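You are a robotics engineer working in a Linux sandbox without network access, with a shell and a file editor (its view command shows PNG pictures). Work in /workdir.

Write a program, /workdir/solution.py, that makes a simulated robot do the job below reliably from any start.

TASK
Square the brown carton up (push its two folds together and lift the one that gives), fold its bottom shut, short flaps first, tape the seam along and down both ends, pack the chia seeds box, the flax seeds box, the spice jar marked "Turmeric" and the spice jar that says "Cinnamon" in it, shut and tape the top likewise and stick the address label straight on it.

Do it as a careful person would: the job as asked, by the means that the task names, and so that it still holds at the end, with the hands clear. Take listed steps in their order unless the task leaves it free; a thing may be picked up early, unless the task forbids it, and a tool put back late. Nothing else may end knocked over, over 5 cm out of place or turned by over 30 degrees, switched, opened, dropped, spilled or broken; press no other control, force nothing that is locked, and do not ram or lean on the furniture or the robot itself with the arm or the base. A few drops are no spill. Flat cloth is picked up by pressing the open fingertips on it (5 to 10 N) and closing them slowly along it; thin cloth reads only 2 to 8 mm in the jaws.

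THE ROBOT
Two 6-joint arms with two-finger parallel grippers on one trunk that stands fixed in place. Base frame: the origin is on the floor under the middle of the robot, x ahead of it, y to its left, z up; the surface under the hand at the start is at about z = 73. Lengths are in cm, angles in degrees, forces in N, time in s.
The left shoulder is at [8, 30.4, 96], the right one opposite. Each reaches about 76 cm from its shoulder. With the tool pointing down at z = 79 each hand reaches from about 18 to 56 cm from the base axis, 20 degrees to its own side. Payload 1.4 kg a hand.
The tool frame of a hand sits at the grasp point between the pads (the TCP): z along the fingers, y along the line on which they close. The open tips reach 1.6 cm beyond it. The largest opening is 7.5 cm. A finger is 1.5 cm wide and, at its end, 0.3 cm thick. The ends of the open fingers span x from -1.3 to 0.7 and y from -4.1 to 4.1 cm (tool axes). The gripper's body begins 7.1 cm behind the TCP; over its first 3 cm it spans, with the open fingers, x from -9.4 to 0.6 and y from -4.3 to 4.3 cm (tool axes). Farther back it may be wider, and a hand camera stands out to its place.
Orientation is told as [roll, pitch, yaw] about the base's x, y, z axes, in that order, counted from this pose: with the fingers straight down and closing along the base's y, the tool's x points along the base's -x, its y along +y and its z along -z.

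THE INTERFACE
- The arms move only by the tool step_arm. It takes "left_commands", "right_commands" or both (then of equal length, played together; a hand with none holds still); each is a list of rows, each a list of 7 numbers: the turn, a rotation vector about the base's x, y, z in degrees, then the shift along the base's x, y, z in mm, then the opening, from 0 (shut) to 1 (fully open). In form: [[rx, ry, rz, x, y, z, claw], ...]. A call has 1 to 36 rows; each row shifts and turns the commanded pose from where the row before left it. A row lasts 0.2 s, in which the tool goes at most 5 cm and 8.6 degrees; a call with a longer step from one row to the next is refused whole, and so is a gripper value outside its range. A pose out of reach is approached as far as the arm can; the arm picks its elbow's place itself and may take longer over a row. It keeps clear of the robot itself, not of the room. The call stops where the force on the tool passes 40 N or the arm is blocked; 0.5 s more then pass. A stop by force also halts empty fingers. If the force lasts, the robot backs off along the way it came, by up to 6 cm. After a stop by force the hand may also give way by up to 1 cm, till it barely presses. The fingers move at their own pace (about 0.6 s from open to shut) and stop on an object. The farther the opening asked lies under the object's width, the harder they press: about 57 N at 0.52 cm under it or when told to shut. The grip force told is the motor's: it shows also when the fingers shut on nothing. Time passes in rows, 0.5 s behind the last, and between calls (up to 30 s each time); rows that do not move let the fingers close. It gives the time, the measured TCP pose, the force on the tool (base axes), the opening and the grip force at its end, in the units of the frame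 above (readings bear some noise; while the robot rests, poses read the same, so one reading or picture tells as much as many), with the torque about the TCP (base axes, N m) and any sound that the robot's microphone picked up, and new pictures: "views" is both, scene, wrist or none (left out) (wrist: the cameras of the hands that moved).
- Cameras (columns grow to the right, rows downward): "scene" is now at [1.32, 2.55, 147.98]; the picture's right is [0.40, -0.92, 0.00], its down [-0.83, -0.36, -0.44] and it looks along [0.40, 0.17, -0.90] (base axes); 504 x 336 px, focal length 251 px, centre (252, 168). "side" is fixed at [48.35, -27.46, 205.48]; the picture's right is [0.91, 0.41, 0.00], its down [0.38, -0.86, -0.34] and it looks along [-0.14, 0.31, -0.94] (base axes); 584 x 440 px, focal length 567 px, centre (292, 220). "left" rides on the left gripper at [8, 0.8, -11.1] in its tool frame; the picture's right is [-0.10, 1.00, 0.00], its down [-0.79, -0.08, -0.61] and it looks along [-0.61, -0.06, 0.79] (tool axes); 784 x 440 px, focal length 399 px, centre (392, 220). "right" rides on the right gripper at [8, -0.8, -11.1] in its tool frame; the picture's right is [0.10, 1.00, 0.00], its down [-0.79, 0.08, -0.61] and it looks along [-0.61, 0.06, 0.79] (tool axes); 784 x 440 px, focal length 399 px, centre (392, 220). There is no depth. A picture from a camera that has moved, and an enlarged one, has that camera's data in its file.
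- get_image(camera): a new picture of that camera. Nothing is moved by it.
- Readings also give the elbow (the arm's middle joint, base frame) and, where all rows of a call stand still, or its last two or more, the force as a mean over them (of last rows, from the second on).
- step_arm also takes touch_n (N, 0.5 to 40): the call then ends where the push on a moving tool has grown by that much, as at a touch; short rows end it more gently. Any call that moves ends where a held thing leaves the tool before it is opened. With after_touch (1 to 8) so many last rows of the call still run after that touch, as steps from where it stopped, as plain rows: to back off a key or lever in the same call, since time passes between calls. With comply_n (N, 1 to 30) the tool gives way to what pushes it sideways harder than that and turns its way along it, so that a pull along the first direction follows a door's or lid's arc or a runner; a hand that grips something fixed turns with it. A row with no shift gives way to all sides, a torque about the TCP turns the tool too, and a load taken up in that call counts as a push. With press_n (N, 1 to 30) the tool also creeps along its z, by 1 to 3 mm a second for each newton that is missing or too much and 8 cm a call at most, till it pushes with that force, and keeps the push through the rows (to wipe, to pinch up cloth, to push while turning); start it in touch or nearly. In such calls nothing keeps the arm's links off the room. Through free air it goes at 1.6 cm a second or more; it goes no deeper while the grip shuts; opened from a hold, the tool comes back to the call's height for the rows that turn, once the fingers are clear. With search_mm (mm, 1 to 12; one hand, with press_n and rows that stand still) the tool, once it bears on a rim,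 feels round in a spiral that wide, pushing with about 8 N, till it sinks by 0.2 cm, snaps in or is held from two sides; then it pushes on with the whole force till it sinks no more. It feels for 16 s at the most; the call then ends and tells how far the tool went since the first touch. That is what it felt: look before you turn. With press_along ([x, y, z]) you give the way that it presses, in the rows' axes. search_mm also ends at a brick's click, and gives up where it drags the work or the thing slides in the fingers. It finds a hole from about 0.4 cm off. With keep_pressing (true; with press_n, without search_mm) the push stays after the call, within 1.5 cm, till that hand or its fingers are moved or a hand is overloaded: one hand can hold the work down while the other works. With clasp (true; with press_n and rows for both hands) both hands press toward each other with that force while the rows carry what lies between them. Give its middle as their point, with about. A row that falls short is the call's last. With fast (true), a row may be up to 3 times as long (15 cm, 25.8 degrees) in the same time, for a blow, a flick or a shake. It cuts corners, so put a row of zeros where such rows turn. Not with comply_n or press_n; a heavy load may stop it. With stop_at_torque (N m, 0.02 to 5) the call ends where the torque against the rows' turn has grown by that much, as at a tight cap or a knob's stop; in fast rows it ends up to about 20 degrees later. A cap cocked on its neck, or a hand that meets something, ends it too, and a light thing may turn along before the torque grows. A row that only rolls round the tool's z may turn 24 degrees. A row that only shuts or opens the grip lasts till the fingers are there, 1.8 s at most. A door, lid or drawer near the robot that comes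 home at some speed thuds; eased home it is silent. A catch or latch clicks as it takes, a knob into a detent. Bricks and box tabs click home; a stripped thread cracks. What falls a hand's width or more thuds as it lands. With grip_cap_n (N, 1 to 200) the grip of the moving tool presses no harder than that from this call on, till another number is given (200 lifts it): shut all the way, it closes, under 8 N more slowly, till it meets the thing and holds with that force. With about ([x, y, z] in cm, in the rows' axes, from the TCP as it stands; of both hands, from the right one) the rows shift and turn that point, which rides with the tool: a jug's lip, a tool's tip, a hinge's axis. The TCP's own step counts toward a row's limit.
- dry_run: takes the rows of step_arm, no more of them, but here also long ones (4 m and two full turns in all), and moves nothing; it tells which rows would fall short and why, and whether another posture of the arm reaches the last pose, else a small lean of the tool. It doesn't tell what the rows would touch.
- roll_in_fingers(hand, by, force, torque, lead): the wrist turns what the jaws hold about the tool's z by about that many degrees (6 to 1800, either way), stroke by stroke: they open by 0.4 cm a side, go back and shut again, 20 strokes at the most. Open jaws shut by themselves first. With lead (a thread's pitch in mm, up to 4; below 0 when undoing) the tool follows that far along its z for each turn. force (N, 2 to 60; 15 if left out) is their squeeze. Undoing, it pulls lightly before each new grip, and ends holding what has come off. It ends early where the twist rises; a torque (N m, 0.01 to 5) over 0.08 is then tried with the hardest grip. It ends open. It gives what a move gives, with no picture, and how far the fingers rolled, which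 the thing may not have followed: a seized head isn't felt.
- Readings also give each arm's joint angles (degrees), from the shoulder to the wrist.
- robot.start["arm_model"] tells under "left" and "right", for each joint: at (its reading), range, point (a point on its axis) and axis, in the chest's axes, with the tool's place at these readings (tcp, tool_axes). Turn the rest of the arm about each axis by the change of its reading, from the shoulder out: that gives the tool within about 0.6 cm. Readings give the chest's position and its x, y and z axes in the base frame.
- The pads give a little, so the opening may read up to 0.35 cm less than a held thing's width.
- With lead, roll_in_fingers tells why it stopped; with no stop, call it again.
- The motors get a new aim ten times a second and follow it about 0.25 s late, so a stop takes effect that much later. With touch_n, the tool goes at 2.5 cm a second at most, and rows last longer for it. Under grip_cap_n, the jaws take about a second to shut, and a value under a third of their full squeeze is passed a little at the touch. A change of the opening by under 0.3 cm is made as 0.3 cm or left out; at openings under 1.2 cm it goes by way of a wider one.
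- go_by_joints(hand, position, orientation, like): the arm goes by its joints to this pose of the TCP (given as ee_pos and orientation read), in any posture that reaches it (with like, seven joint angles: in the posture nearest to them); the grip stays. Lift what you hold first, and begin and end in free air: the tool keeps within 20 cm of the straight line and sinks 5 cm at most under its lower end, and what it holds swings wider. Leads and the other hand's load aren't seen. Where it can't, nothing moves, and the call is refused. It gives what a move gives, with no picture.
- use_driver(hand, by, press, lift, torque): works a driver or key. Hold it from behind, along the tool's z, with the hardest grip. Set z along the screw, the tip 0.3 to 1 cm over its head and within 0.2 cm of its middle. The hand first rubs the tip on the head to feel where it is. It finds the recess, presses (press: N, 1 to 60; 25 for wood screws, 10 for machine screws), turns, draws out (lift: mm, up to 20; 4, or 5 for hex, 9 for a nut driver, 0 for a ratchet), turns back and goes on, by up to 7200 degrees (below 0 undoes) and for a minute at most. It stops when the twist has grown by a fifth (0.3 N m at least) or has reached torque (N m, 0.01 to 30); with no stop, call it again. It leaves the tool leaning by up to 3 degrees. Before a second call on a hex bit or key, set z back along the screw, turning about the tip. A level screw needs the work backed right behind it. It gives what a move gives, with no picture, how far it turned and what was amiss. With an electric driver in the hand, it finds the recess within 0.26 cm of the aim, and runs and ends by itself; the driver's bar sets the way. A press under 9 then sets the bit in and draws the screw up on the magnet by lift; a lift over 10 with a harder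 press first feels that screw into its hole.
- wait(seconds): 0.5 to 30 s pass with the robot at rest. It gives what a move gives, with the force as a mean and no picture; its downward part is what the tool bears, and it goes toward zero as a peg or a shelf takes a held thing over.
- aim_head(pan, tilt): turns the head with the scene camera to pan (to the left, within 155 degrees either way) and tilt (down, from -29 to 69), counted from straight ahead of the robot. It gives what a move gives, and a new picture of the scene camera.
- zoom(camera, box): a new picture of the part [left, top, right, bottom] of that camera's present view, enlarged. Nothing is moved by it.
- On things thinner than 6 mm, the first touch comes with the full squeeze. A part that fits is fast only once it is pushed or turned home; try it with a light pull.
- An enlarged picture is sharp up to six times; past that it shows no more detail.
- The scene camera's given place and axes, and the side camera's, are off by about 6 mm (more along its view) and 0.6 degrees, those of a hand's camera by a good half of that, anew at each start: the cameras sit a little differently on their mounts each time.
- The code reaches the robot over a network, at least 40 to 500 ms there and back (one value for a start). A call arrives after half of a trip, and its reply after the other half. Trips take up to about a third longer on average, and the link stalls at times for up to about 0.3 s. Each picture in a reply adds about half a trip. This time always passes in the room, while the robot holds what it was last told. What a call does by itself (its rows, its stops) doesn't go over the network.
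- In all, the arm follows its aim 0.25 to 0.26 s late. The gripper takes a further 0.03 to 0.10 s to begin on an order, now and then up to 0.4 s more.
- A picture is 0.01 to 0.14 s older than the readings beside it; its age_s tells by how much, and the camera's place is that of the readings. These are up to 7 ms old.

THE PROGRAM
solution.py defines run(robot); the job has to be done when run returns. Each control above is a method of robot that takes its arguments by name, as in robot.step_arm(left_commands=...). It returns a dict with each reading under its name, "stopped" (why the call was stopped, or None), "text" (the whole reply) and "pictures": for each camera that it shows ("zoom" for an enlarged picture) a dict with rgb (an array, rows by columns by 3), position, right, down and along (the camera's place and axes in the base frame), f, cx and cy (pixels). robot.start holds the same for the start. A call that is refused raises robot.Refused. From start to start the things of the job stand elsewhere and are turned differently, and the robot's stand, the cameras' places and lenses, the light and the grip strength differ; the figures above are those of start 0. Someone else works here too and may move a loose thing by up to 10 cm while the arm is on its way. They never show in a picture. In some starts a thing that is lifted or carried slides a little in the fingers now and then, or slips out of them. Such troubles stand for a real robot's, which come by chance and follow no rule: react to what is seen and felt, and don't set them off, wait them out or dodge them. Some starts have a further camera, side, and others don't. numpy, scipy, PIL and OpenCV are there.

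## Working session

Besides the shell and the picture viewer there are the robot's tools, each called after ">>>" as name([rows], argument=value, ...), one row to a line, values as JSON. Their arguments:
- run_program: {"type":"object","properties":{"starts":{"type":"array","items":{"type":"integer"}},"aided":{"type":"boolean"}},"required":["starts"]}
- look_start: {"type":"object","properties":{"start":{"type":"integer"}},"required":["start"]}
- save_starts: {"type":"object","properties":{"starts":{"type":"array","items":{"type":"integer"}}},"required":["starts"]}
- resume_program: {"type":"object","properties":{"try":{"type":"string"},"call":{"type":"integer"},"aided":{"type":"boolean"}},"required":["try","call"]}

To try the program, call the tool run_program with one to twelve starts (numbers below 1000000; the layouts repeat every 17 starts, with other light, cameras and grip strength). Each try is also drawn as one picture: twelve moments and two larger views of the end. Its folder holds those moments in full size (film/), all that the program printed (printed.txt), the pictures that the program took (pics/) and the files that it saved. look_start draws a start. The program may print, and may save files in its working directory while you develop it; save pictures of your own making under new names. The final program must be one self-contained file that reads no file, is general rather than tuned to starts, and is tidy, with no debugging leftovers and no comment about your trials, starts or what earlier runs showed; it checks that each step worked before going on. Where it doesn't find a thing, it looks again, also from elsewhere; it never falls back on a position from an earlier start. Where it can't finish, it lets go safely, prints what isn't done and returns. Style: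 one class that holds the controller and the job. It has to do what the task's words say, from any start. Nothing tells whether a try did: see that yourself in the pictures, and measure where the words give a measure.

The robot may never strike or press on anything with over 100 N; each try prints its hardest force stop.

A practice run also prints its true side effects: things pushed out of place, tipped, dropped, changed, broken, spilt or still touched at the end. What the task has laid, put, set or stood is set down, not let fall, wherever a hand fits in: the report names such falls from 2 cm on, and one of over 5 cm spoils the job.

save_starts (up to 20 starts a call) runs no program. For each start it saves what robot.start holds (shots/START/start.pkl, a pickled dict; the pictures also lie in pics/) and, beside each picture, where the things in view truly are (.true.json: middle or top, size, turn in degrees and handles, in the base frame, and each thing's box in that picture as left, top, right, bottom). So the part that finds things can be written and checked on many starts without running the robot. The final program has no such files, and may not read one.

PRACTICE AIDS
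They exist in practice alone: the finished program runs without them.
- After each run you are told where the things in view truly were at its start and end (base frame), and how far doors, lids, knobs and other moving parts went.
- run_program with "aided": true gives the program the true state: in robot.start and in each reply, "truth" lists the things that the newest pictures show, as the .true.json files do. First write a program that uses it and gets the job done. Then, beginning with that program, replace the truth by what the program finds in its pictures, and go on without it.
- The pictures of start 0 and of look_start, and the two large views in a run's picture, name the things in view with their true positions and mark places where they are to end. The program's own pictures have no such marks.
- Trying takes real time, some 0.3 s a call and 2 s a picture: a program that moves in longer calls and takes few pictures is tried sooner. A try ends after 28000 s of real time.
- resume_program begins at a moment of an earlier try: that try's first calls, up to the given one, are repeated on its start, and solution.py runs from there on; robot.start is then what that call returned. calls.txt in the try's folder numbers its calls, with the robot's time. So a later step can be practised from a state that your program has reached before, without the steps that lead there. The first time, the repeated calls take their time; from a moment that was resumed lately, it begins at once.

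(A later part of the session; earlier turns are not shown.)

```bash
cd /workdir && cat runs/068_start15/log.txt | cut -c1-150 | head; ls runs/068_start15/pics | grep png | head -40 | tr '\n' ' '; cat > /tmp/a.py <<'EOF'
from S import *
fs=sorted(glob.glob('/workdir/runs/068_start15/pics/*zoom.png')); ns=[int(os.path.basename(f)[:3]) for f in fs[:6]]
p=mosaic('068_start15',ns); keep('/tmp/o15',p); sheet([p['rgb']],1)
for k,v in truth(15).items():
    if 'carton' not in k: print(k,[(t.get('centre'),t.get('yaw')) for t in v])
EOF
./py /tmp/a.py
```

```text
   cal 0.05 [ 0.3  -0.27 -1.15  0.21  0.41 -0.24] []
[28] in ['survey', 'find_all', 'find_thing']
   TROUBLE did not find the turmeric jar
   cal 0.05 [-0.16 -0.07  0.6  -0.19  0.28 -0.06] []
   cal 0.05 [-0.2  -0.08  0.63 -0.22  0.32 -0.1 ] [-0.01  0.02 -0.01  0.01]
[81] in ['survey', 'find_all', 'find_thing']
   TROUBLE did not find the turmeric jar
   TROUBLE did not find the turmeric jar
   TROUBLE did not find the turmeric jar
Gave up: did not find the turmeric jar. Not done: look the table over, square the carton up, stand the carton bottom up, fold the short bottom flaps, 
000_left.png 000_right.png 000_scene.png 000_side.png 001_scene.png 005_zoom.png 006_zoom.png 007_zoom.png 008_zoom.png 009_zoom.png 010_zoom.png 011_left.png 013_left.png 014_left.png 016_left.png 017_left.png 019_left.png 020_left.png 022_left.png 026_right.png 028_right.png 030_right.png 032_right.png 033_right.png 035_right.png 037_right.png 038_right.png 046_scene.png 047_zoom.png 048_zoom.png 049_zoom.png 050_zoom.png 051_zoom.png 052_zoom.png 053_left.png 055_left.png 056_left.png 057_left.png 059_left.png 061_left.png chia seeds box [([50.8, 9.1, 77.2], 46.0)]
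flax seeds box [([58.8, 16.2, 77.2], 37.0)]
spice jar [([56.6, 2.9, 77.0], 52.0), ([64.4, 9.9, 77.0], 34.0)]
address label [([47.9, 20.1, 81.0], 42.0)]
lid [([56.6, 2.9, 79.9], 52.0)]
label feeder [([45.4, 23.0, 77.2], 42.0)]
```

View /workdir/view/a.png

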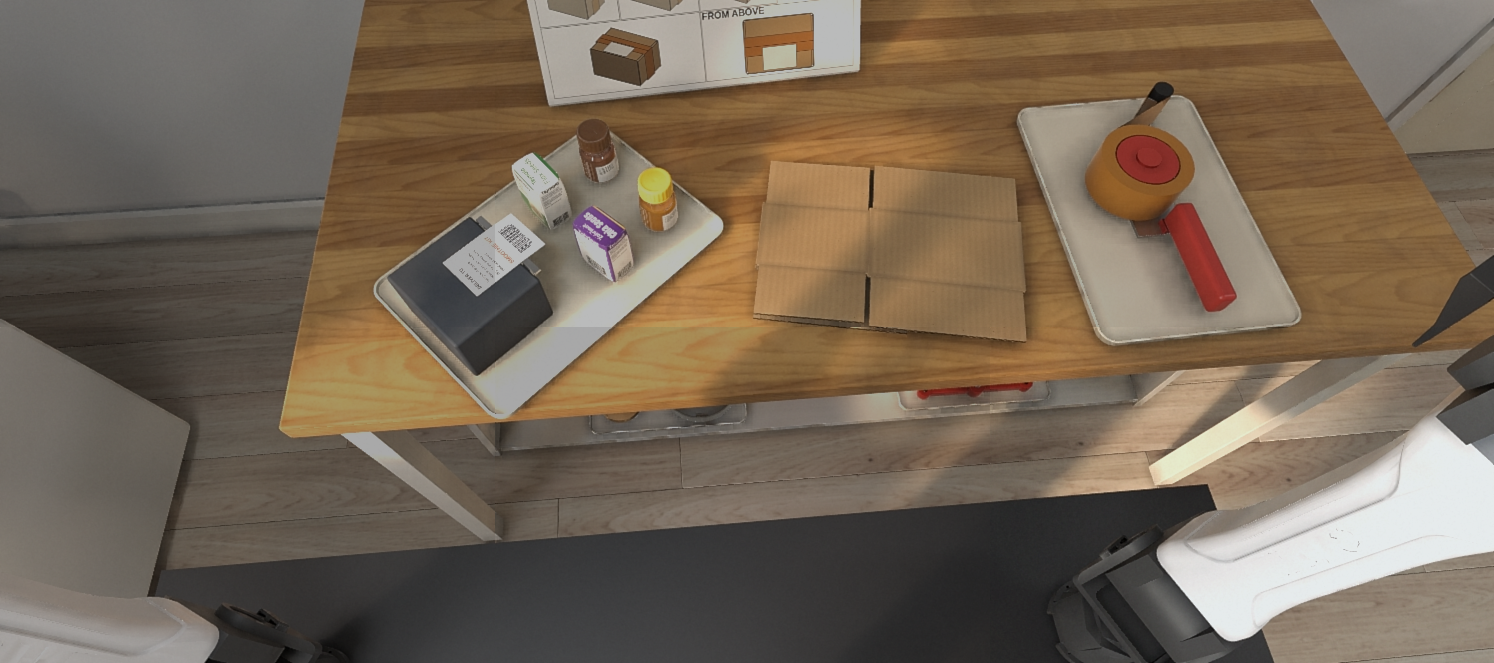

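```bash
cd /workdir && ls runs/*/overview.pkl | tr '\n' ' '; cat > /tmp/set.py <<'EOF'
from S import *
def pictures():
    P=[]
    for f in sorted(glob.glob('/workdir/runs/*/overview.pkl')): P.append((int(f.split('start')[1].split('/')[0]),f[14:-13],lambda f=f:fetch(f)))
    for d in sorted(glob.glob('/workdir/runs/*/log.txt')):
        run=d.split('/')[3]; fs=sorted(glob.glob(f'/workdir/runs/{run}/pics/*zoom.png'))
        if len(fs)>=6 and int(os.path.basename(fs[0])[:3])<12: P.append((int(run.split('start')[1]),run,lambda run=run,fs=fs:mosaic(run,[int(os.path.basename(f)[:3]) for f in fs[:6]])))
    return P
EOF
cat > /tmp/a.py <<'EOF'
exec(open('/tmp/set.py').read())
for s,run,get in pictures():
    p=get(); b=Dev(Still(0)); b.take_tone_of_wood(p); b.find_furniture(p)
    tray=b.solids['trays'][0]; middle=tray[0][:2,3]; out=[]
    T=truth(s)
    for name,key in (('chia seeds box',)*2,('flax seeds box',)*2,('turmeric jar','spice jar'),('label','address label')):
        level,tone,model,yaws=THINGS[name]
        points=table_grid(middle-28,middle+28,.5,level); off=box_distance(points*(1,1,0)+TABLE*Z,tray)
        image=cv2.GaussianBlur(top_view(p,points),(0,0),1.4); image-=np.median(image[(off<.1)&(abs(b.paleness(image)-1)<.3)],0)
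        vals=[]
        for t in T.get(key,[])[:2]:
            near=np.linalg.norm(points[...,:2]-t['centre'][:2],axis=-1)<1.6
            if key=='spice jar': v=image[near][image[near][:,1].argmin()]
            else: v=np.median(image[near],0)
            vals.append(v)
        out+=sorted(vals,key=lambda v:v[1])
    print(s,run[:3],*[str(v.round(2)) for v in out])
EOF
./py /tmp/a.py
```

```text
runs/048_start0/overview.pkl runs/048_start3/overview.pkl runs/049_start1/overview.pkl runs/049_start10/overview.pkl runs/049_start11/overview.pkl runs/049_start12/overview.pkl runs/049_start13/overview.pkl runs/049_start2/overview.pkl runs/049_start4/overview.pkl runs/049_start5/overview.pkl runs/049_start6/overview.pkl runs/049_start7/overview.pkl runs/049_start8/overview.pkl runs/049_start9/overview.pkl runs/050_start2/overview.pkl runs/050_start7/overview.pkl 0 048 [-0.08  0.24 -0.27] [0.29 0.1  0.02] [-0.13 -1.41  0.55] [-0.56 -0.51 -0.03] [ 0.42  0.1  -0.02]
3 048 [-0.02  0.25 -0.28] [0.34 0.12 0.03] [-0.06 -1.4   0.56] [-0.59 -0.57 -0.02] [ 0.34  0.1  -0.03]
1 049 [-0.2   0.25 -0.27] [ 0.28  0.12 -0.  ] [-0.2  -1.33  0.5 ] [-0.49 -0.48  0.02] [ 0.32  0.11 -0.03]
10 049 [ 0.02  0.11 -0.1 ] [0.16 0.06 0.  ] [-0.06 -1.38  0.51] [-0.38 -0.67 -0.02] [ 0.3   0.11 -0.02]
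11 049 [-0.09  0.1  -0.21] [0.21 0.07 0.04] [-0.2  -1.36  0.5 ] [-0.66 -0.5  -0.03] [ 0.4   0.11 -0.02]
12 049 [-0.09  0.24 -0.28] [0.3  0.09 0.02] [-0.12 -1.45  0.55] [-0.64 -0.54 -0.02] [ 0.4   0.06 -0.03]
13 049 [-0.07  0.19 -0.25] [0.36 0.03 0.01] [-0.11 -1.35  0.5 ] [-0.51 -0.54 -0.02] [ 0.43  0.06 -0.01]
2 049 [-0.08  0.18 -0.26] [0.2  0.06 0.04] [-0.16 -1.52  0.58] [-0.66 -0.56 -0.02] [ 0.32  0.08 -0.03]
4 049 [-0.02  0.22 -0.26] [0.29 0.11 0.02] [-0.12 -1.11  0.41] [-0.52 -0.52 -0.02] [ 0.34  0.08 -0.03]
5 049 [ 0.09  0.23 -0.22] [0.35 0.11 0.01] [-0.11 -1.48  0.57] [-0.61 -0.51 -0.03] [ 0.47  0.12 -0.02]
6 049 [-0.21  0.03 -0.2 ] [ 0.26  0.1  -0.  ] [-0.16 -1.26  0.47] [-0.59 -0.48 -0.03] [ 0.33  0.12 -0.02]
7 049 [-0.07  0.23 -0.24] [0.23 0.1  0.  ] [-0.21 -1.4   0.54] [-0.68 -0.48 -0.03] [ 0.33  0.12 -0.02]
8 049 [-0.11  0.23 -0.28] [0.23 0.08 0.01] [-0.19 -1.33  0.51] [-0.66 -0.5  -0.03] [ 0.31  0.03 -0.04]
9 049 [-0.17  0.25 -0.29] [0.26 0.1  0.02] [-0.2  -1.44  0.56] [-0.7  -0.54 -0.02] [ 0.36  0.08 -0.02]
2 050 [-0.07  0.18 -0.26] [0.2  0.06 0.04] [-0.16 -1.51  0.58] [-0.66 -0.56 -0.02] [ 0.32  0.08 -0.03]
7 050 [-0.07  0.23 -0.24] [0.23 0.1  0.  ] [-0.21 -1.4   0.54] [-0.67 -0.47 -0.03] [ 0.32  0.12 -0.02]
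0 068 [-0.09  0.23 -0.26] [0.29 0.09 0.02] [-0.12 -1.38  0.53] [-0.54 -0.49 -0.03] [ 0.42  0.1  -0.02]
1 068 [-0.2   0.25 -0.27] [ 0.28  0.12 -0.  ] [-0.2  -1.34  0.51] [-0.48 -0.48  0.01] [ 0.32  0.11 -0.03]
14 068 [-0.1   0.22 -0.26] [0.25 0.1  0.02] [-0.16 -1.37  0.53] [-0.65 -0.51 -0.03] [ 0.32  0.07 -0.02]
15 068 [-0.01  0.14 -0.25] [0.29 0.09 0.02] [ 0.07 -0.75  0.37] [-0.44 -0.57  0.05] [ 0.33  0.11 -0.02]
16 068 [-0.1   0.22 -0.26] [0.29 0.09 0.03] [-0.1  -1.37  0.53] [-0.61 -0.53 -0.03] [ 0.39  0.07 -0.03]
4 068 [-0.03  0.23 -0.26] [0.29 0.11 0.01] [-0.19 -1.08  0.37] [-0.51 -0.52 -0.02] [ 0.34  0.08 -0.03]
```

```bash
cd /workdir
cat > /tmp/ed.py <<'EOF'
def sub(path, old, new, count=1):
    path='/workdir/src/'+path if not path.startswith(('/','dev')) else path
    s=open(path).read()
    assert s.count(old)>=1, ('missing', path, old[:60])
    assert count!=1 or s.count(old)==1, ('ambiguous', path, old[:60])
    open(path,'w').write(s.replace(old,new))
EOF
cp /tmp/ed.py tools/ed.py; cp /tmp/set.py tools/set.py
cat > /tmp/e.py <<'EOF'
exec(open('/workdir/tools/ed.py').read())
# control
sub('c_control.py', "(15, 43, 89.5)", "(17.3, 43, 89.5)")
sub('c_control.py', """        self.heard = ''
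""", """        self.heard = ''
        self.whim = 0  # how far choices may stray from the best, so that a second try differs from the first
""")
sub('c_control.py', """        return int(np.argmax(np.where(rating > min(.2, rating.max() - .05), rating - cost, -np.inf)))""",
"""        merit = rating - cost + self.whim * self.random.uniform(size=len(rating))
        return int(np.argmax(np.where(rating > min(.2, rating.max() - .05), merit, -np.inf)))""")
sub('c_control.py', """                for hand in rows:
                    self.told[hand], self.aim[hand] = self.read_pose(hand), (self.hand_pose(hand), np.zeros(6))
                raise""", """                for hand in rows:
                    self.stay(hand)
                raise""")
sub('c_control.py', """    def move(self, hand, *waypoints""", """    def stay(self, hand):
        \"\"\"Tells a stopped arm to stay where it is, so that its aim is known again.\"\"\"
        self.told[hand], self.aim[hand] = self.read_pose(hand), (self.hand_pose(hand), np.zeros(6))
        with contextlib.suppress(self.robot.Refused):
            self.call('go_by_joints', hand=hand, position=self.reading[hand + '_ee_pos'],
                      orientation=self.reading[hand + '_orientation'], like=self.reading[hand + '_joint angles'])

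    def move(self, hand, *waypoints""")
sub('a_geometry.py', "import copy\n", "import contextlib\n")
sub('c_control.py', """    def steer(self, hand, frames, step=1., limit=1.3):
        \"\"\"Leads a hand through poses and makes up at each for what friction held it back by. Returns that correction.\"\"\"
        correction = np.eye(4)
        for frame in frames:""", """    def steer(self, hand, frames, step=1.):
        \"\"\"Leads a hand through poses, the first in free air, and makes up at each for its lag. Returns that correction.\"\"\"
        correction = np.eye(4)
        for frame, limit in zip(frames, itertools.chain([3], itertools.repeat(1.4))):""")
sub('k_pack.py', "self.steer(hand, [*way[1:-1], shift(.9 * Z) @ way[-1]], step=1.2)", "self.steer(hand, [*way[:-1], shift(.9 * Z) @ way[-1]], step=1.2)")
# looking from elsewhere
sub('d_capture.py', """    def hand_views(self, hand, target, count=8):
        \"\"\"Pictures of the table around a point from the hand's camera in many different postures.\"\"\"
""", """    def hand_picture(self, hand):
        \"\"\"A picture from a hand's camera that knows where it was truly taken and what hides things in it.\"\"\"
        picture = self.call('get_image', camera=hand)['pictures'][hand]
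        frame = self.hand_pose(hand)
        centres, radii = hand_balls(self.width(hand))
        eye = frame @ self.mount_error[hand] @ np.linalg.inv(self.read_pose(hand)) @ camera_pose(picture)
        return dict(seen_from(picture, eye), balls=(apply(frame, centres[:30]), radii[:30] + .25))

    def tour(self, hand, target, count):
        \"\"\"Takes a hand through many different postures in which its camera sees the table around a point, pausing in each.\"\"\"
""")
sub('d_capture.py', """        chosen = [0]
        while len(chosen) < count:""", """        if not len(angles):
            raise Trouble(f'found no place from which the {hand} hand can look')
        chosen = [0]
        while len(chosen) < count:""")
sub('d_capture.py', """        views = []
        while chosen:""", """        while chosen:""")
sub('d_capture.py', """            reply = self.travel(hand, self.pose_at(hand, angles[nearest]), FULL_OPENING, hold=2, views='wrist')
            views.append(dict(reply['pictures'][hand], hand=hand, read=self.read_pose(hand)))
        self.park(hand)
        return views
""", """            self.travel(hand, self.pose_at(hand, angles[nearest]), FULL_OPENING, hold=2)
            yield
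        self.park(hand)

    def hand_views(self, hand, target):
        return [dict(self.call('get_image', camera=hand)['pictures'][hand], hand=hand, read=self.read_pose(hand))
                for _ in self.tour(hand, target, 8)]

    def search(self, find, picture, target):
        \"\"\"Finds a thing in the head's picture or, failing that, in pictures that a hand takes around a point.\"\"\"
        try:
            return find(picture)
        except Trouble as error:
            trouble, wood = error, self.wood
        hand = 'left' if target[1] > -18 else 'right'
        for _ in () if self.load[hand] else self.tour(hand, target, 6):
            with contextlib.suppress(Trouble):
                picture = self.hand_picture(hand)
                self.take_tone_of_wood(picture)
                find(picture)
                trouble = None
                break
        self.wood = wood
        self.park(hand)
        if trouble:
            raise trouble
""")
s=open('/workdir/src/k_pack.py').read(); i=s.index('    def hand_picture'); j=s.index('    def check_thing'); open('/workdir/src/k_pack.py','w').write(s[:i]+s[j:])
sub('f_survey.py', """        likeness = -.5 * np.nan_to_num(np.linalg.norm((image - tone) * (.4, 1, 2), axis=-1), nan=1)
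""", """        washed_out = np.outer([1, .8, .6], tone)[:, None]
        likeness = -.5 * np.nan_to_num(np.linalg.norm((image - washed_out) * (.4, 1, 2), axis=-1).min(0), nan=1)
""")
sub('f_survey.py', """        self.find_flat_carton(reference)
        target = np.array([42, -18, TABLE])
        views = self.hand_views('left', target) + self.hand_views('right', target)
""", """        self.search(self.find_flat_carton, reference, WORK_SPOT)
        views = self.hand_views('left', WORK_SPOT) + self.hand_views('right', WORK_SPOT)
""")
sub('f_survey.py', """        self.find_flat_carton(picture)
        self.find_furniture(picture)
        self.find_gun(picture)
        for name in THINGS:
            self.find_thing(name, picture)
""", """        self.search(self.find_flat_carton, picture, WORK_SPOT)
        self.find_furniture(picture)
        self.search(self.find_gun, picture, self.solids['trays'][1][0][:3, 3])
        self.find_things(THINGS, picture)

    def find_things(self, names, picture):
        for name in names:
            self.search(lambda view: self.find_thing(name, view), picture, self.solids['trays'][0][0][:3, 3])
""")
sub('b_models.py', "# Where (x, y, yaw) the arms are best", "WORK_SPOT = np.array([42, -18, TABLE])\n# Where (x, y, yaw) the arms are best")
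sub('j_gun.py', "        self.find_gun(picture)\n", "        self.search(self.find_gun, picture, self.solids['trays'][1][0][:3, 3])\n")
EOF
python3 /tmp/e.py && grep -n "copy\." src/*.py; cat dev/mockmore.py; cat > /tmp/a.py <<'EOF'
exec(open('/tmp/set.py').read())
for s,run,get in pictures():
    p=get(); b=Dev(Still(0)); b.take_tone_of_wood(p); b.find_furniture(p); T=truth(s); out=[]
    for name in THINGS:
        key={'label':'address label','turmeric jar':'spice jar','cinnamon jar':'spice jar'}.get(name,name)
        try: b.find_thing(name,p); out.append('%.1f'%min([np.linalg.norm(b.things[name][:2]-t['centre'][:2]) for t in T.get(key,[])],default=-1))
        except Trouble: out.append('NONE')
    print(s,run[:3],*out,end=' | ')
for f in sorted(glob.glob('runs/068*/st_*00look*')):
    s=int(f.split('start')[1].split('/')[0]); d=fetch(f); T=truth(s)
    print('\n',s,*['%.1f'%min([np.linalg.norm(d['things'][n][:2]-t['centre'][:2]) for t in T.get({'label':'address label','turmeric jar':'spice jar','cinnamon jar':'spice jar','tape gun':'red tape gun'}.get(n,n),[])],default=-1) for n in d['things']], d['carton']['frame'][:2,3], T['brown carton'][0]['centre'],end='')
EOF
./py /tmp/a.py
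```

```text
def stand(s, x=39.5, y=-16, yaw=-90, upper=(0,0,0,0), lower=(0,0,0,0)):
    s.carton = dict(frame=standing(x, y, yaw, 84.3 if lower[0] < 45 else TABLE + HEIGHT/2 + BOARD), skew=90, upper=np.array(upper, float), lower=np.array(lower, float))
Mock.stand = stand
Mock.pin_strip = lambda s, e, o: (s.move('left', e), e)[1]
Mock.check_thing = lambda s, n, h: np.zeros(3)
Mock.measure_gun = lambda s: 1
def _grip(s, hand, opening, hold=3, **o):
    r = CartonPacker.grip(s, hand, opening, hold, **o)
    if opening == 0 and 'grip_cap_n' in o: s.reading[hand + '_gripper_width'] = {10: 3.5, 20: 3.85, 200: 2.1}.get(o['grip_cap_n'], .3)
    return r
Mock.grip = _grip
Mock.steer = lambda s, hand, frames, **o: (s.move(hand, *frames), np.eye(4))[1]
M.Refused = type('Refused', (Exception,), {})
Mock.measure_label = lambda s, h: 1
Mock.find_stuck_label = lambda s, e: e
Mock.taped_share = lambda s: [1, 1]
Mock.take_tone_of_wood = lambda s, p: Dev.take_tone_of_wood(s, p) if p else None
def _sq(s): s.solids['unknown'] = []; Dev.square_up(s)
Mock.square_up = _sq
def _ins(s, step):
    step()
Mock.insist = _ins
0 048 0.8 0.8 0.9 0.8 0.8 | 3 048 0.7 0.7 0.7 0.6 0.5 | 1 049 0.7 0.7 0.8 0.8 0.8 | 10 049 2.2 2.2 1.7 2.2 1.8 | 11 049 1.1 1.6 1.2 1.6 1.4 | 12 049 0.1 0.3 0.3 0.4 0.7 | 13 049 1.7 1.7 1.7 2.3 1.8 | 2 049 1.4 1.3 1.4 1.4 1.4 | 4 049 1.1 1.1 1.1 1.0 1.0 | 5 049 1.3 1.2 1.2 1.5 1.3 | 6 049 1.6 1.8 1.7 1.6 1.9 | 7 049 1.5 1.4 1.3 1.4 1.3 | 8 049 0.2 0.3 0.3 0.1 0.2 | 9 049 0.7 0.8 0.7 0.6 0.6 | 2 050 1.4 1.3 1.4 1.4 1.4 | 7 050 1.5 1.4 1.3 1.4 1.3 | 0 068 0.9 0.8 0.9 0.8 0.8 | 1 068 0.7 0.7 0.7 0.7 0.7 | 14 068 1.2 1.0 1.1 0.5 0.8 | 15 068 1.3 1.2 1.2 1.2 1.1 | 16 068 0.9 0.8 1.0 0.1 0.2 | 4 068 1.1 1.1 1.1 1.0 1.0 | 
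 0 -1.0 0.3 0.3 0.2 0.2 0.2 [33.37 -1.14] [33.4, -1.2, 73.2]
 1 -1.0 0.7 0.5 0.8 0.8 0.8 [41.2  -7.88] [40.9, -8.2, 73.2]
 14 -1.0 1.0 0.9 0.9 0.5 0.6 [ 40.68 -25.85] [39.9, -26.1, 73.2]
 16 -1.0 0.6 0.6 0.5 0.8 0.8 [ 45.72 -10.22] [45.8, -10.5, 73.2]
 4 -1.0 0.8 0.8 0.7 0.6 0.6 [52.14 -5.85] [51.7, -6.3, 73.2]
```

```bash
cd /workdir && cat > /tmp/e.py <<'EOF'
exec(open('/workdir/tools/ed.py').read())
sub('j_tape.py', """        self.note('roll', self.roller_place(), self.heard)
        return 'rip' in self.heard
""", """        self.note('roll', self.roller_place(), self.heard.replace('heard:', '')[:24])
        if np.linalg.norm(self.roller_place()[::2] - path[-1][:2]) > 2.8:
            raise Trouble('the roller got stuck')

    def cross_edge(self, wall):
        \"\"\"Takes the roller from the right end wall, which it has felt at a place along the seam, on to the top.\"\"\"
        on, clear = ROLLER_RADIUS, max(wall, ROLLER_END) + .7
        self.roll_tape([(wall, -.4, 5, 0, 0), (clear, -.4, 5, 0, 0)], step=.8)
        for inside in wall - 2.7, wall - 4:
            self.roll_tape([(clear, 2, 5, 0, 0), (inside, 2, 5, 0, 0), (inside, on - .7, 5, 0, 0)], step=.8)
            if self.roller_place()[0] < wall - 2:
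                break
        self.roll_tape([(inside - 1, on, 5, 0, -6)])
        if self.roller_place()[2] < .1:
            raise Trouble('the roller slipped off the edge')
""")
sub('j_tape.py', '''against the left hand's hold if given. Returns whether tape was heard to run."""''', '''against the left hand's hold if given."""''')
s=open('/workdir/src/j_tape.py').read(); i=s.index('    def tape_seam'); j=s.index('    def taped_share')
s=s[:i]+'''    def tape_seam(self):
        """Runs tape up the right end wall, along the seam and down the left end wall, and cuts it there."""
        end, on, low = ROLLER_END, ROLLER_RADIUS, -5.3
        up = [(end + 2, low, 5, 0, 0), (end, low, 5, 0, 0), (end, low, 5, -5, 0), (end, -.4, 5, -5, 0)]
        over = [(end + .7, 2, 5, 0, 0), (end - 3, on, 5, 0, -6), (1, on, 0, 0, -6)]
        along = [(-4, on, -20, 0, -6), (-7, on, -45, 0, -6), (-8.3, on, -58, 0, -5)]
        down = [(-8.5, 1.3, -58, 0, 0), (-end - .5, 1.3, -58, 0, 0), (-end - .6, -1.2, -58, 0, 0),
                (-end, -1.2, -58, 0, 0), (-end, -1.2, -58, 5, 0), (-end, low, -58, 5, 0)]
        cut = [(-end, low, tilt, 5, 0) for tilt in (-38, -31, -24, -17)]
        self.travel('right', self.roller_way([(end + 5.5, -3, 5, 0, 0)])[0][0], hold=3)
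        self.measure_gun()
        hold = self.hold_long_flaps(self.gun_sweep(self.roller_way(up + over)))
        self.roll_tape(up[:1], step=1.5)
        self.roll_tape(up[1:3], hold, hold=3)
        self.roll_tape(up[3:], hold)
        self.cross_edge(self.roller_place()[0], hold)
        self.roll_tape(over[-1:])
        hold = self.hold_edge(self.gun_sweep(self.roller_way(over[-1:] + along + down + cut[:1])))
        self.roll_tape(along, hold)
        self.roll_tape(down[:3], hold)
        self.roll_tape(down[3:5], hold, hold=3)
        self.roll_tape(down[5:], hold)
        for row in cut:
            self.roll_tape([row], hold)
            if 'snap' in self.heard:
                break
        self.roll_tape([(*row[:3], 0, 0), (-end - 3, low + 1, row[2], 0, 0), (-end - 3, 4, row[2], 0, 0)], hold, step=1.5, hold=0)
        self.move('left', hold, shift(4 * Z) @ hold, hold=0)
        self.park('left')

'''.replace('hold = self','backing = self').replace(', hold, hold',', backing, hold').replace(', hold)',', backing)').replace('hold, step','backing, step').replace("hold, shift(4 * Z) @ hold","backing, shift(4 * Z) @ backing")+s[j:]
open('/workdir/src/j_tape.py','w').write(s)
sub('j_tape.py', "def cross_edge(self, wall):", "def cross_edge(self, wall, backing):")
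sub('j_tape.py', "(clear, -.4, 5, 0, 0)], step=.8)", "(clear, -.4, 5, 0, 0)], backing, step=.8)")
sub('j_tape.py', """        self.carton, = self.with_flaps([90], NEAR, FAR)

    def hold_edge""", """        self.carton, = self.with_flaps([90], NEAR, FAR)
        return way[-1]

    def hold_edge""")
sub('j_tape.py', '''near the seam's left end."""''', '''near the seam's left end. Returns their pose."""''')
sub('j_tape.py', '''and presses there."""''', '''and presses there. Returns their pose."""''')
sub('j_tape.py', "        stuck = self.tape_seam()\n", "        self.tape_seam()\n")
sub('j_tape.py', "self.note('taped', stuck, shares)", "self.note('taped', np.array(shares))")
sub('j_tape.py', """        self.note('tape', [np.median(part(across)) for part in (strip, tail) for across in ([-.8, .8], [-5, 5])])
""", """        self.note('tape', np.array([np.median(part(across)) for part in (strip, tail) for across in ([-.8, .8], [-5, 5])]))
""")
sub('b_models.py', "\n\n\ndef slab(", "\nROLLER_END = LENGTH / 2 + BOARD + ROLLER_RADIUS  # from the carton's middle to the roller on an end wall\n\n\ndef slab(")
# recovery
sub('m_job.py', """        \"\"\"Stops a hand's pushing, lets go of a flap and draws the hand a little away from all that it is near.\"\"\"
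        frame = self.hand_pose(hand)
        self.move(hand, frame, step=3)
""", """        \"\"\"Lets go of a flap and draws the hand a little away from all that it is near.\"\"\"
        frame = self.aim[hand][0]
""")
sub('m_job.py', """    def free_hands(self):
""", """    def free_hands(self):
        \"\"\"Stops all pushing, sets down what the hands hold and parks them.\"\"\"
        self.follow({hand: [self.hand_pose(hand)] for hand in SIDE}, step=3)
""")
sub('m_job.py', """        for name in THINGS:
            if name not in self.packed and not (name == 'label' and self.label_plan and self.label_plan['peeled']):
                self.find_thing(name, picture)
        if not self.lying():
            self.check_carton(flaps=12)
""", """        peeled = self.label_plan and self.label_plan['peeled']
        self.find_things([name for name in THINGS if name not in self.packed and not (name == 'label' and peeled)], picture)
        self.search(self.find_gun, picture, self.solids['trays'][1][0][:3, 3])
        if not self.lying():
            self.check_flaps()
""")
sub('m_job.py', """        for attempt in range(4):
            try:
""", """        for attempt in range(5):
            self.whim = .12 * attempt
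            try:
""")
sub('f_survey.py', """        steps = np.arange(-13, 13.1, .65)
        offsets, guesses, fits = np.column_stack(grid(steps, steps, [0])), [], []
        for carton in postures:
            middle = np.mean([frame[:3, 3] for frame in wall_frames(carton)], 0)
""", """        places, guesses, fits = table_grid((24, -38), (62, 8), .65, 0).reshape(-1, 3), [], []
        for carton in postures:
            middle = np.mean([frame[:3, 3] for frame in wall_frames(carton)], 0)
            offsets = places - middle * (1, 1, 0)
""")
sub('f_survey.py', "box(np.eye(4), (20, -42, TABLE), (68, 12, TABLE + 20))", "box(np.eye(4), (18, -46, TABLE), (70, 16, TABLE + 20))")
open('/workdir/src/f_survey.py','a').write('''
    def check_flaps(self):
        """Measures the standing carton, at whichever stage of closing its upper flaps are."""
        expected, fits = self.carton, []
        picture = self.look(corners(slab(carton_top(expected) @ shift(-17 * Z), (30, 26), 24)))
        for upper in expected['upper'], (0, 0, 0, 0), (0, 60, 0, 60), (0, 88, 0, 88), (0, 88, 42, 88), (42, 88, 42, 88), (90,) * 4:
            self.carton = dict(expected, upper=np.array(upper, float))
            fits.append((self.measure_carton(flaps=12, picture=picture), self.carton))
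        fits.sort(key=lambda fit: -fit[0])
        self.carton = fits[0][1]
        self.note('flaps', *[(round(q, 2), c['upper'].round()) for q, c in fits[:3]])
        if fits[0][0] < .24:
            self.carton = expected
            self.check_carton(*(dict(expected, upper=carton['upper']) for _, carton in fits[:2]), flaps=12)

    def confirm(self, name, solids, model):
        """Makes sure, with the hands already near, that a thing has not been moved since it was measured."""
        picture = self.look(np.concatenate([corners(solid) for solid in solids]))
        picture['balls'] = picture['balls'][0], picture['balls'][1] + .3
        picture['solids'] = [solid for other in (*THINGS, 'tape gun') if other != name for solid in self.solids[other]]
        _, quality = fit_model([picture], lambda v: model(shift((*v, 0))), (0, 0), (.3, .3), (.18, .08))
        seen = edge_points(picture, model, np.eye(4), .08)[2]
        self.note('confirm', name, quality * (seen + 10) / (seen + 1e-9), int(seen))
        if seen > 60 and quality < .12 * seen / (seen + 10):
            raise Trouble(f'the {name} is no longer where it was')

    def confirm_carton(self):
        def model(change):
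            return outline(carton_panels(dict(self.carton, frame=change @ self.carton['frame'])).values())

        self.confirm('carton', model(np.eye(4))[1], model)
''')
sub('g_open.py', """            self.travel(hand, way[0], 0, hold=0)
        pushes = {}""", """            self.travel(hand, way[0], 0, hold=0)
        self.confirm_carton()
        pushes = {}""")
sub('g_open.py', """        pin = self.pin_strip(pin, near)""", """        self.confirm_carton()
        pin = self.pin_strip(pin, near)""")
sub('g_open.py', """        self.follow({'left': [pin[1], pin[2]""", """        self.confirm_carton()
        self.follow({'left': [pin[1], pin[2]""")
sub('h_carry.py', """            self.travel(hand, way[0], 0, hold=0)
        pushes""", """            self.travel(hand, way[0], 0, hold=0)
        self.confirm_carton()
        pushes""")
sub('h_carry.py', """        self.move(hand, way[1], step=1.2)
""", """        self.confirm_carton()
        self.move(hand, way[1], step=1.2)
""")
sub('i_fold.py', """        self.follow({hand: way[1:2]""", """        self.confirm_carton()
        self.follow({hand: way[1:2]""")
sub('j_gun.py', """        self.move('right', *way[1:], step=1, hold=2)
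""", """        self.confirm('tape gun', self.solids['tape gun'], lambda change: gun_model(change @ standing(*place, GUN_LEVEL)))
        self.move('right', *way[1:], step=1, hold=2)
""")
open('/workdir/dev/mockmore.py','a').write('''Mock.confirm = lambda s, *a: None
_rt = CartonPacker.roll_tape
''')
EOF
python3 /tmp/e.py && sed -n '/def tape_seam/,/def taped_share/p' src/j_tape.py | sed -n '9,32p'; cat > /tmp/map.py <<'EOF'
import sys; sys.argv=['x']; sys.path.insert(0,'/workdir/tools')
from mock3 import *
b=Mock(3); b.solids['trays']=[]; b.solids['card']=[]
for n in list(THINGS)+['tape gun']: b.solids[n]=[]
b.travel=lambda h,g,o=None,**k: (b.aim.update({h:(g,np.zeros(6))}), b.opening.update({h:o} if o is not None else {}))
b.move=lambda h,*w,**k: b.aim.update({h:(w[-1][0] if isinstance(w[-1],tuple) else w[-1],np.zeros(6))})
b.take_flap=lambda *a:None; b.leave_flap=lambda *a:None
R=[]
def best(what,rating,cost=0):
    k=int(np.argmax(np.where(rating > min(.2, rating.max() - .05), rating - cost, -np.inf))); R.append(rating[k]); return k
b.best=best
for lower in (90,0):
  print('top' if lower else 'bottom')
  for yaw in (-42,-48,-54,-60):
    for y in (-14,-17,-20):
        row=[]
        for x in (43,44.5,46,47.5):
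            R.clear(); b.park(); b.stand(x,y,yaw,(0,60,0,60),(lower,)*4); b.hold_short_flaps(); b.fold_long_flap(FAR); b.park(); b.fold_long_flap(NEAR)
            row.append(' '.join('%5.2f'%r for r in R))
        print(yaw,y,' | '.join(row))
EOF
./py /tmp/map.py
```

```text
        cut = [(-end, low, tilt, 5, 0) for tilt in (-38, -31, -24, -17)]
        self.travel('right', self.roller_way([(end + 5.5, -3, 5, 0, 0)])[0][0], hold=3)
        self.measure_gun()
        backing = self.hold_long_flaps(self.gun_sweep(self.roller_way(up + over)))
        self.roll_tape(up[:1], step=1.5)
        self.roll_tape(up[1:3], backing, hold=3)
        self.roll_tape(up[3:], backing)
        self.cross_edge(self.roller_place()[0], backing)
        self.roll_tape(over[-1:])
        backing = self.hold_edge(self.gun_sweep(self.roller_way(over[-1:] + along + down + cut[:1])))
        self.roll_tape(along, backing)
        self.roll_tape(down[:3], backing)
        self.roll_tape(down[3:5], backing, hold=3)
        self.roll_tape(down[5:], backing)
        for row in cut:
            self.roll_tape([row], backing)
            if 'snap' in self.heard:
                break
        self.roll_tape([(*row[:3], 0, 0), (-end - 3, low + 1, row[2], 0, 0), (-end - 3, 4, row[2], 0, 0)], backing, step=1.5, hold=0)
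        self.move('left', backing, shift(4 * Z) @ backing, hold=0)
        self.park('left')

    def taped_share(self):
top
-42 -14  0.92  0.18 -0.04 |  0.92  0.33  0.03 |  0.92  0.33  0.03 |  0.92  0.33  0.03
-42 -17  0.92  0.33  0.03 |  0.92  0.33  0.03 |  0.92  0.33  0.03 |  0.92  0.33  0.03
-42 -20  0.92  0.33  0.03 |  0.92  0.33  0.03 |  0.92  0.33  0.03 |  0.92  0.33  0.03
-48 -14  0.92  0.33  0.03 |  0.92  0.33  0.03 |  0.92  0.33  0.03 |  0.92  0.33  0.03
-48 -17  0.92  0.33  0.03 |  0.92  0.33  0.03 |  0.92  0.33  0.03 |  0.92  0.33  0.03
-48 -20  0.92  0.33  0.03 |  0.92  0.33  0.03 |  0.92  0.33  0.03 |  0.92  0.33  0.03
-54 -14  0.92  0.11  0.03 |  0.92  0.33  0.03 |  0.92  0.33  0.03 |  0.92  0.33  0.03
-54 -17  0.92  0.33  0.03 |  0.92  0.33  0.03 |  0.92  0.33  0.03 |  0.92  0.33  0.03
-54 -20  0.92  0.33  0.03 |  0.92  0.33  0.03 |  0.92  0.33  0.03 |  0.92  0.33  0.03
-60 -14  0.92 -0.02  0.03 |  0.92  0.17  0.03 |  0.92  0.33  0.03 |  0.92  0.33  0.03
-60 -17  0.92  0.33  0.03 |  0.92  0.33  0.03 |  0.92  0.33  0.03 |  0.92  0.33  0.03
-60 -20  0.92  0.33  0.03 |  0.92  0.33  0.03 |  0.92  0.33  0.03 |  0.92  0.33  0.03
bottom
-42 -14  0.92  0.33  0.03 |  0.92  0.33  0.03 |  0.92  0.33  0.03 |  0.92  0.33  0.03
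-42 -17  0.92  0.33  0.03 |  0.92  0.33  0.03 |  0.92  0.33  0.03 |  0.92  0.33  0.03
-42 -20  0.92  0.33  0.03 |  0.92  0.33  0.03 |  0.92  0.33  0.03 |  0.92  0.33  0.03
-48 -14  0.92  0.33  0.03 |  0.92  0.33  0.03 |  0.92  0.33  0.03 |  0.92  0.33  0.03
-48 -17  0.92  0.33  0.03 |  0.92  0.33  0.03 |  0.92  0.33  0.03 |  0.92  0.33  0.03
-48 -20  0.92  0.33  0.03 |  0.92  0.33  0.03 |  0.92  0.33  0.03 |  0.92  0.33  0.03
-54 -14  0.92  0.33  0.03 |  0.92  0.33  0.03 |  0.92  0.33  0.03 |  0.92  0.33  0.03
-54 -17  0.92  0.33  0.03 |  0.92  0.33  0.03 |  0.92  0.33  0.03 |  0.92  0.33  0.03
-54 -20  0.92  0.33  0.03 |  0.92  0.33  0.03 |  0.92  0.33  0.03 |  0.92  0.33  0.03
-60 -14  0.92  0.33  0.03 |  0.92  0.33  0.03 |  0.92  0.33  0.03 |  0.92  0.33  0.03
-60 -17  0.92  0.33  0.03 |  0.92  0.33  0.03 |  0.92  0.33  0.03 |  0.92  0.33  0.03
-60 -20  0.92  0.33  0.03 |  0.92  0.33  0.03 |  0.92  0.33  0.03 |  0.92  0.33  0.03
```

```bash
cd /workdir && cat > /tmp/e.py <<'EOF'
exec(open('/workdir/tools/ed.py').read())
sub('h_carry.py', "def flap_grips(self, hand, wall, states, gap, aside=0., **options):", "def flap_grips(self, hand, wall, states, gap, aside=0., brush=0.):")
sub('h_carry.py', """        The hand comes in so far aside of the flap's first place. Returns the rows, their rating and where they grip.
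""", """        The hand comes in so far aside of the flap's first place, and may brush other flaps by so much.
        Returns the rows, their rating and where they grip.
""")
sub('h_carry.py', """        rating = self.rate(hand, ways, self.obstacles(['carton']) + panels, opening=openings, tips=4, **options)
        return ways, rating,""", """        rating = self.rate(hand, ways, self.obstacles(['carton']), opening=openings, tips=4)
        hopeful = rating > -.2
        rating[hopeful] = np.minimum(rating[hopeful], self.rate(hand, ways[hopeful], panels, opening=openings, tips=4, other=()) + brush)
        return ways, rating,""")
sub('i_fold.py', "self.flap_grips('left', wall, states, gap)", "self.flap_grips('left', wall, states, gap, brush=.55)")
sub('i_fold.py', "rating + .3, -1)", "rating, -1)")
EOF
python3 /tmp/e.py; sed -i 's/R.append(rating\[k\])/R.append(rating[k]); b.ks.append(k)/; s/^R=\[\]/R=[]; b.ks=[]/' /tmp/map.py; cp /tmp/map.py tools/foldmap.py; ./py /tmp/map.py
```

```text
top
-42 -14  0.92  0.23  0.04 |  0.92  0.23  0.04 |  0.92  0.23  0.21 |  0.92  0.23  0.28
-42 -17  0.92  0.23  0.22 |  0.92  0.23  0.28 |  0.92  0.23  0.28 |  0.92  0.23  0.28
-42 -20  0.92  0.23  0.28 |  0.92  0.23  0.28 |  0.92  0.23  0.28 |  0.92  0.23  0.28
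-48 -14  0.92  0.23  0.04 |  0.92  0.23  0.12 |  0.92  0.23  0.28 |  0.92  0.23  0.28
-48 -17  0.92  0.23  0.28 |  0.92  0.23  0.28 |  0.92  0.23  0.28 |  0.92  0.23  0.28
-48 -20  0.92  0.23  0.28 |  0.92  0.23  0.28 |  0.92  0.23  0.28 |  0.92  0.23  0.28
-54 -14  0.92  0.23  0.12 |  0.92  0.23  0.28 |  0.92  0.23  0.28 |  0.92  0.23  0.28
-54 -17  0.92  0.23  0.28 |  0.92  0.23  0.28 |  0.92  0.23  0.28 |  0.92  0.23  0.28
-54 -20  0.92  0.23  0.28 |  0.92  0.23  0.28 |  0.92  0.23  0.28 |  0.92  0.23  0.28
-60 -14  0.92  0.23  0.28 |  0.92  0.23  0.28 |  0.92  0.23  0.28 |  0.92  0.23  0.28
-60 -17  0.92  0.23  0.28 |  0.92  0.23  0.28 |  0.92  0.23  0.28 |  0.92  0.23  0.28
-60 -20  0.92  0.23  0.28 |  0.92  0.23  0.28 |  0.92  0.23  0.28 |  0.92  0.23  0.28
bottom
-42 -14  0.92  0.23  0.28 |  0.92  0.23  0.28 |  0.92  0.23  0.28 |  0.92  0.23  0.28
-42 -17  0.92  0.23  0.28 |  0.92  0.23  0.28 |  0.92  0.23  0.28 |  0.92  0.23  0.28
-42 -20  0.92  0.23  0.28 |  0.92  0.23  0.28 |  0.92  0.23  0.28 |  0.92  0.23  0.28
-48 -14  0.92  0.23  0.28 |  0.92  0.23  0.28 |  0.92  0.23  0.28 |  0.92  0.23  0.28
-48 -17  0.92  0.23  0.28 |  0.92  0.23  0.28 |  0.92  0.23  0.28 |  0.92  0.23  0.28
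-48 -20  0.92  0.23  0.28 |  0.92  0.23  0.28 |  0.92  0.23  0.28 |  0.92  0.23  0.28
-54 -14  0.92  0.23  0.28 |  0.92  0.23  0.28 |  0.92  0.23  0.28 |  0.92  0.23  0.28
-54 -17  0.92  0.23  0.28 |  0.92  0.23  0.28 |  0.92  0.23  0.28 |  0.92  0.23  0.28
-54 -20  0.92  0.23  0.28 |  0.92  0.23  0.28 |  0.92  0.23  0.28 |  0.92  0.23  0.28
-60 -14  0.92  0.23  0.28 |  0.92  0.23  0.28 |  0.92  0.23  0.28 |  0.92  0.23  0.28
-60 -17  0.92  0.23  0.28 |  0.92  0.23  0.28 |  0.92  0.23  0.28 |  0.92  0.23  0.28
-60 -20  0.92  0.23  0.28 |  0.92  0.23  0.28 |  0.92  0.23  0.28 |  0.92  0.23  0.28
```

```bash
cd /workdir && sed -i 's/brush=.55/brush=.3/' src/i_fold.py && sed -i 's/(44.5, -17, -48)/(45, -17.5, -48)/' src/b_models.py && cat >> dev/mockmore.py <<'EOF'
Mock.check_flaps = lambda s: None
EOF
(timeout 550 python3 tools/mock3.py dev/allm.py 0 1 2 3 4 5 6 > /tmp/m1.txt 2>&1 & timeout 550 python3 tools/mock3.py dev/allm.py 7 8 9 10 11 12 13 > /tmp/m2.txt 2>&1; wait); cat /tmp/m1.txt /tmp/m2.txt | cut -c1-200
```

```text
[112] in ['tape_shut', 'tape_seam', 'roll_tape']
0 TROUBLE the roller got stuck ['do_job', '_ins', 'go', 'tape_shut', 'tape_seam', 'roll_tape']
[112] in ['tape_shut', 'tape_seam', 'roll_tape']
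1 TROUBLE the roller got stuck ['do_job', '_ins', 'go', 'tape_shut', 'tape_seam', 'roll_tape']
[114] in ['tape_shut', 'tape_seam', 'roll_tape']
2 TROUBLE the roller got stuck ['do_job', '_ins', 'go', 'tape_shut', 'tape_seam', 'roll_tape']
[112] in ['tape_shut', 'tape_seam', 'roll_tape']
3 TROUBLE the roller got stuck ['do_job', '_ins', 'go', 'tape_shut', 'tape_seam', 'roll_tape']
[115] in ['tape_shut', 'tape_seam', 'roll_tape']
4 TROUBLE the roller got stuck ['do_job', '_ins', 'go', 'tape_shut', 'tape_seam', 'roll_tape']
[113] in ['tape_shut', 'tape_seam', 'roll_tape']
5 TROUBLE the roller got stuck ['do_job', '_ins', 'go', 'tape_shut', 'tape_seam', 'roll_tape']
[119] in ['tape_shut', 'tape_seam', 'roll_tape']
6 TROUBLE the roller got stuck ['do_job', '_ins', 'go', 'tape_shut', 'tape_seam', 'roll_tape']
[113] in ['tape_shut', 'tape_seam', 'roll_tape']
7 TROUBLE the roller got stuck ['do_job', '_ins', 'go', 'tape_shut', 'tape_seam', 'roll_tape']
[117] in ['tape_shut', 'tape_seam', 'roll_tape']
8 TROUBLE the roller got stuck ['do_job', '_ins', 'go', 'tape_shut', 'tape_seam', 'roll_tape']
[113] in ['tape_shut', 'tape_seam', 'roll_tape']
9 TROUBLE the roller got stuck ['do_job', '_ins', 'go', 'tape_shut', 'tape_seam', 'roll_tape']
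[113] in ['tape_shut', 'tape_seam', 'roll_tape']
10 TROUBLE the roller got stuck ['do_job', '_ins', 'go', 'tape_shut', 'tape_seam', 'roll_tape']
[113] in ['tape_shut', 'tape_seam', 'roll_tape']
11 TROUBLE the roller got stuck ['do_job', '_ins', 'go', 'tape_shut', 'tape_seam', 'roll_tape']
[117] in ['tape_shut', 'tape_seam', 'roll_tape']
12 TROUBLE the roller got stuck ['do_job', '_ins', 'go', 'tape_shut', 'tape_seam', 'roll_tape']
[108] in ['tape_shut', 'tape_seam', 'roll_tape']
13 TROUBLE the roller got stuck ['do_job', '_ins', 'go', 'tape_shut', 'tape_seam', 'roll_tape']
```

```bash
cd /workdir && cat >> dev/mockmore.py <<'EOF'
Mock.roller_place = lambda s: apply(np.linalg.inv(carton_top(s.carton)) @ s.aim['right'][0] @ s.load['right']['frame'], ROLLER)
EOF
(timeout 550 python3 tools/mock3.py dev/allm.py 0 1 2 3 4 5 6 > /tmp/m1.txt 2>&1 & timeout 550 python3 tools/mock3.py dev/allm.py 7 8 9 10 11 12 13 > /tmp/m2.txt 2>&1; wait); cat /tmp/m1.txt /tmp/m2.txt | grep -v "^The carton" | cut -c1-200; ./build dev/all.py
```

```text
0 mock ok t=1128 cpu=20
1 mock ok t=1107 cpu=17
2 mock ok t=1099 cpu=17
3 mock ok t=1121 cpu=17
4 mock ok t=1118 cpu=16
5 mock ok t=1111 cpu=18
6 mock ok t=1106 cpu=20
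7 mock ok t=1102 cpu=20
8 mock ok t=1089 cpu=18
9 mock ok t=1100 cpu=21
10 mock ok t=1098 cpu=16
11 mock ok t=1075 cpu=16
12 mock ok t=1118 cpu=20
13 mock ok t=1103 cpu=17
```

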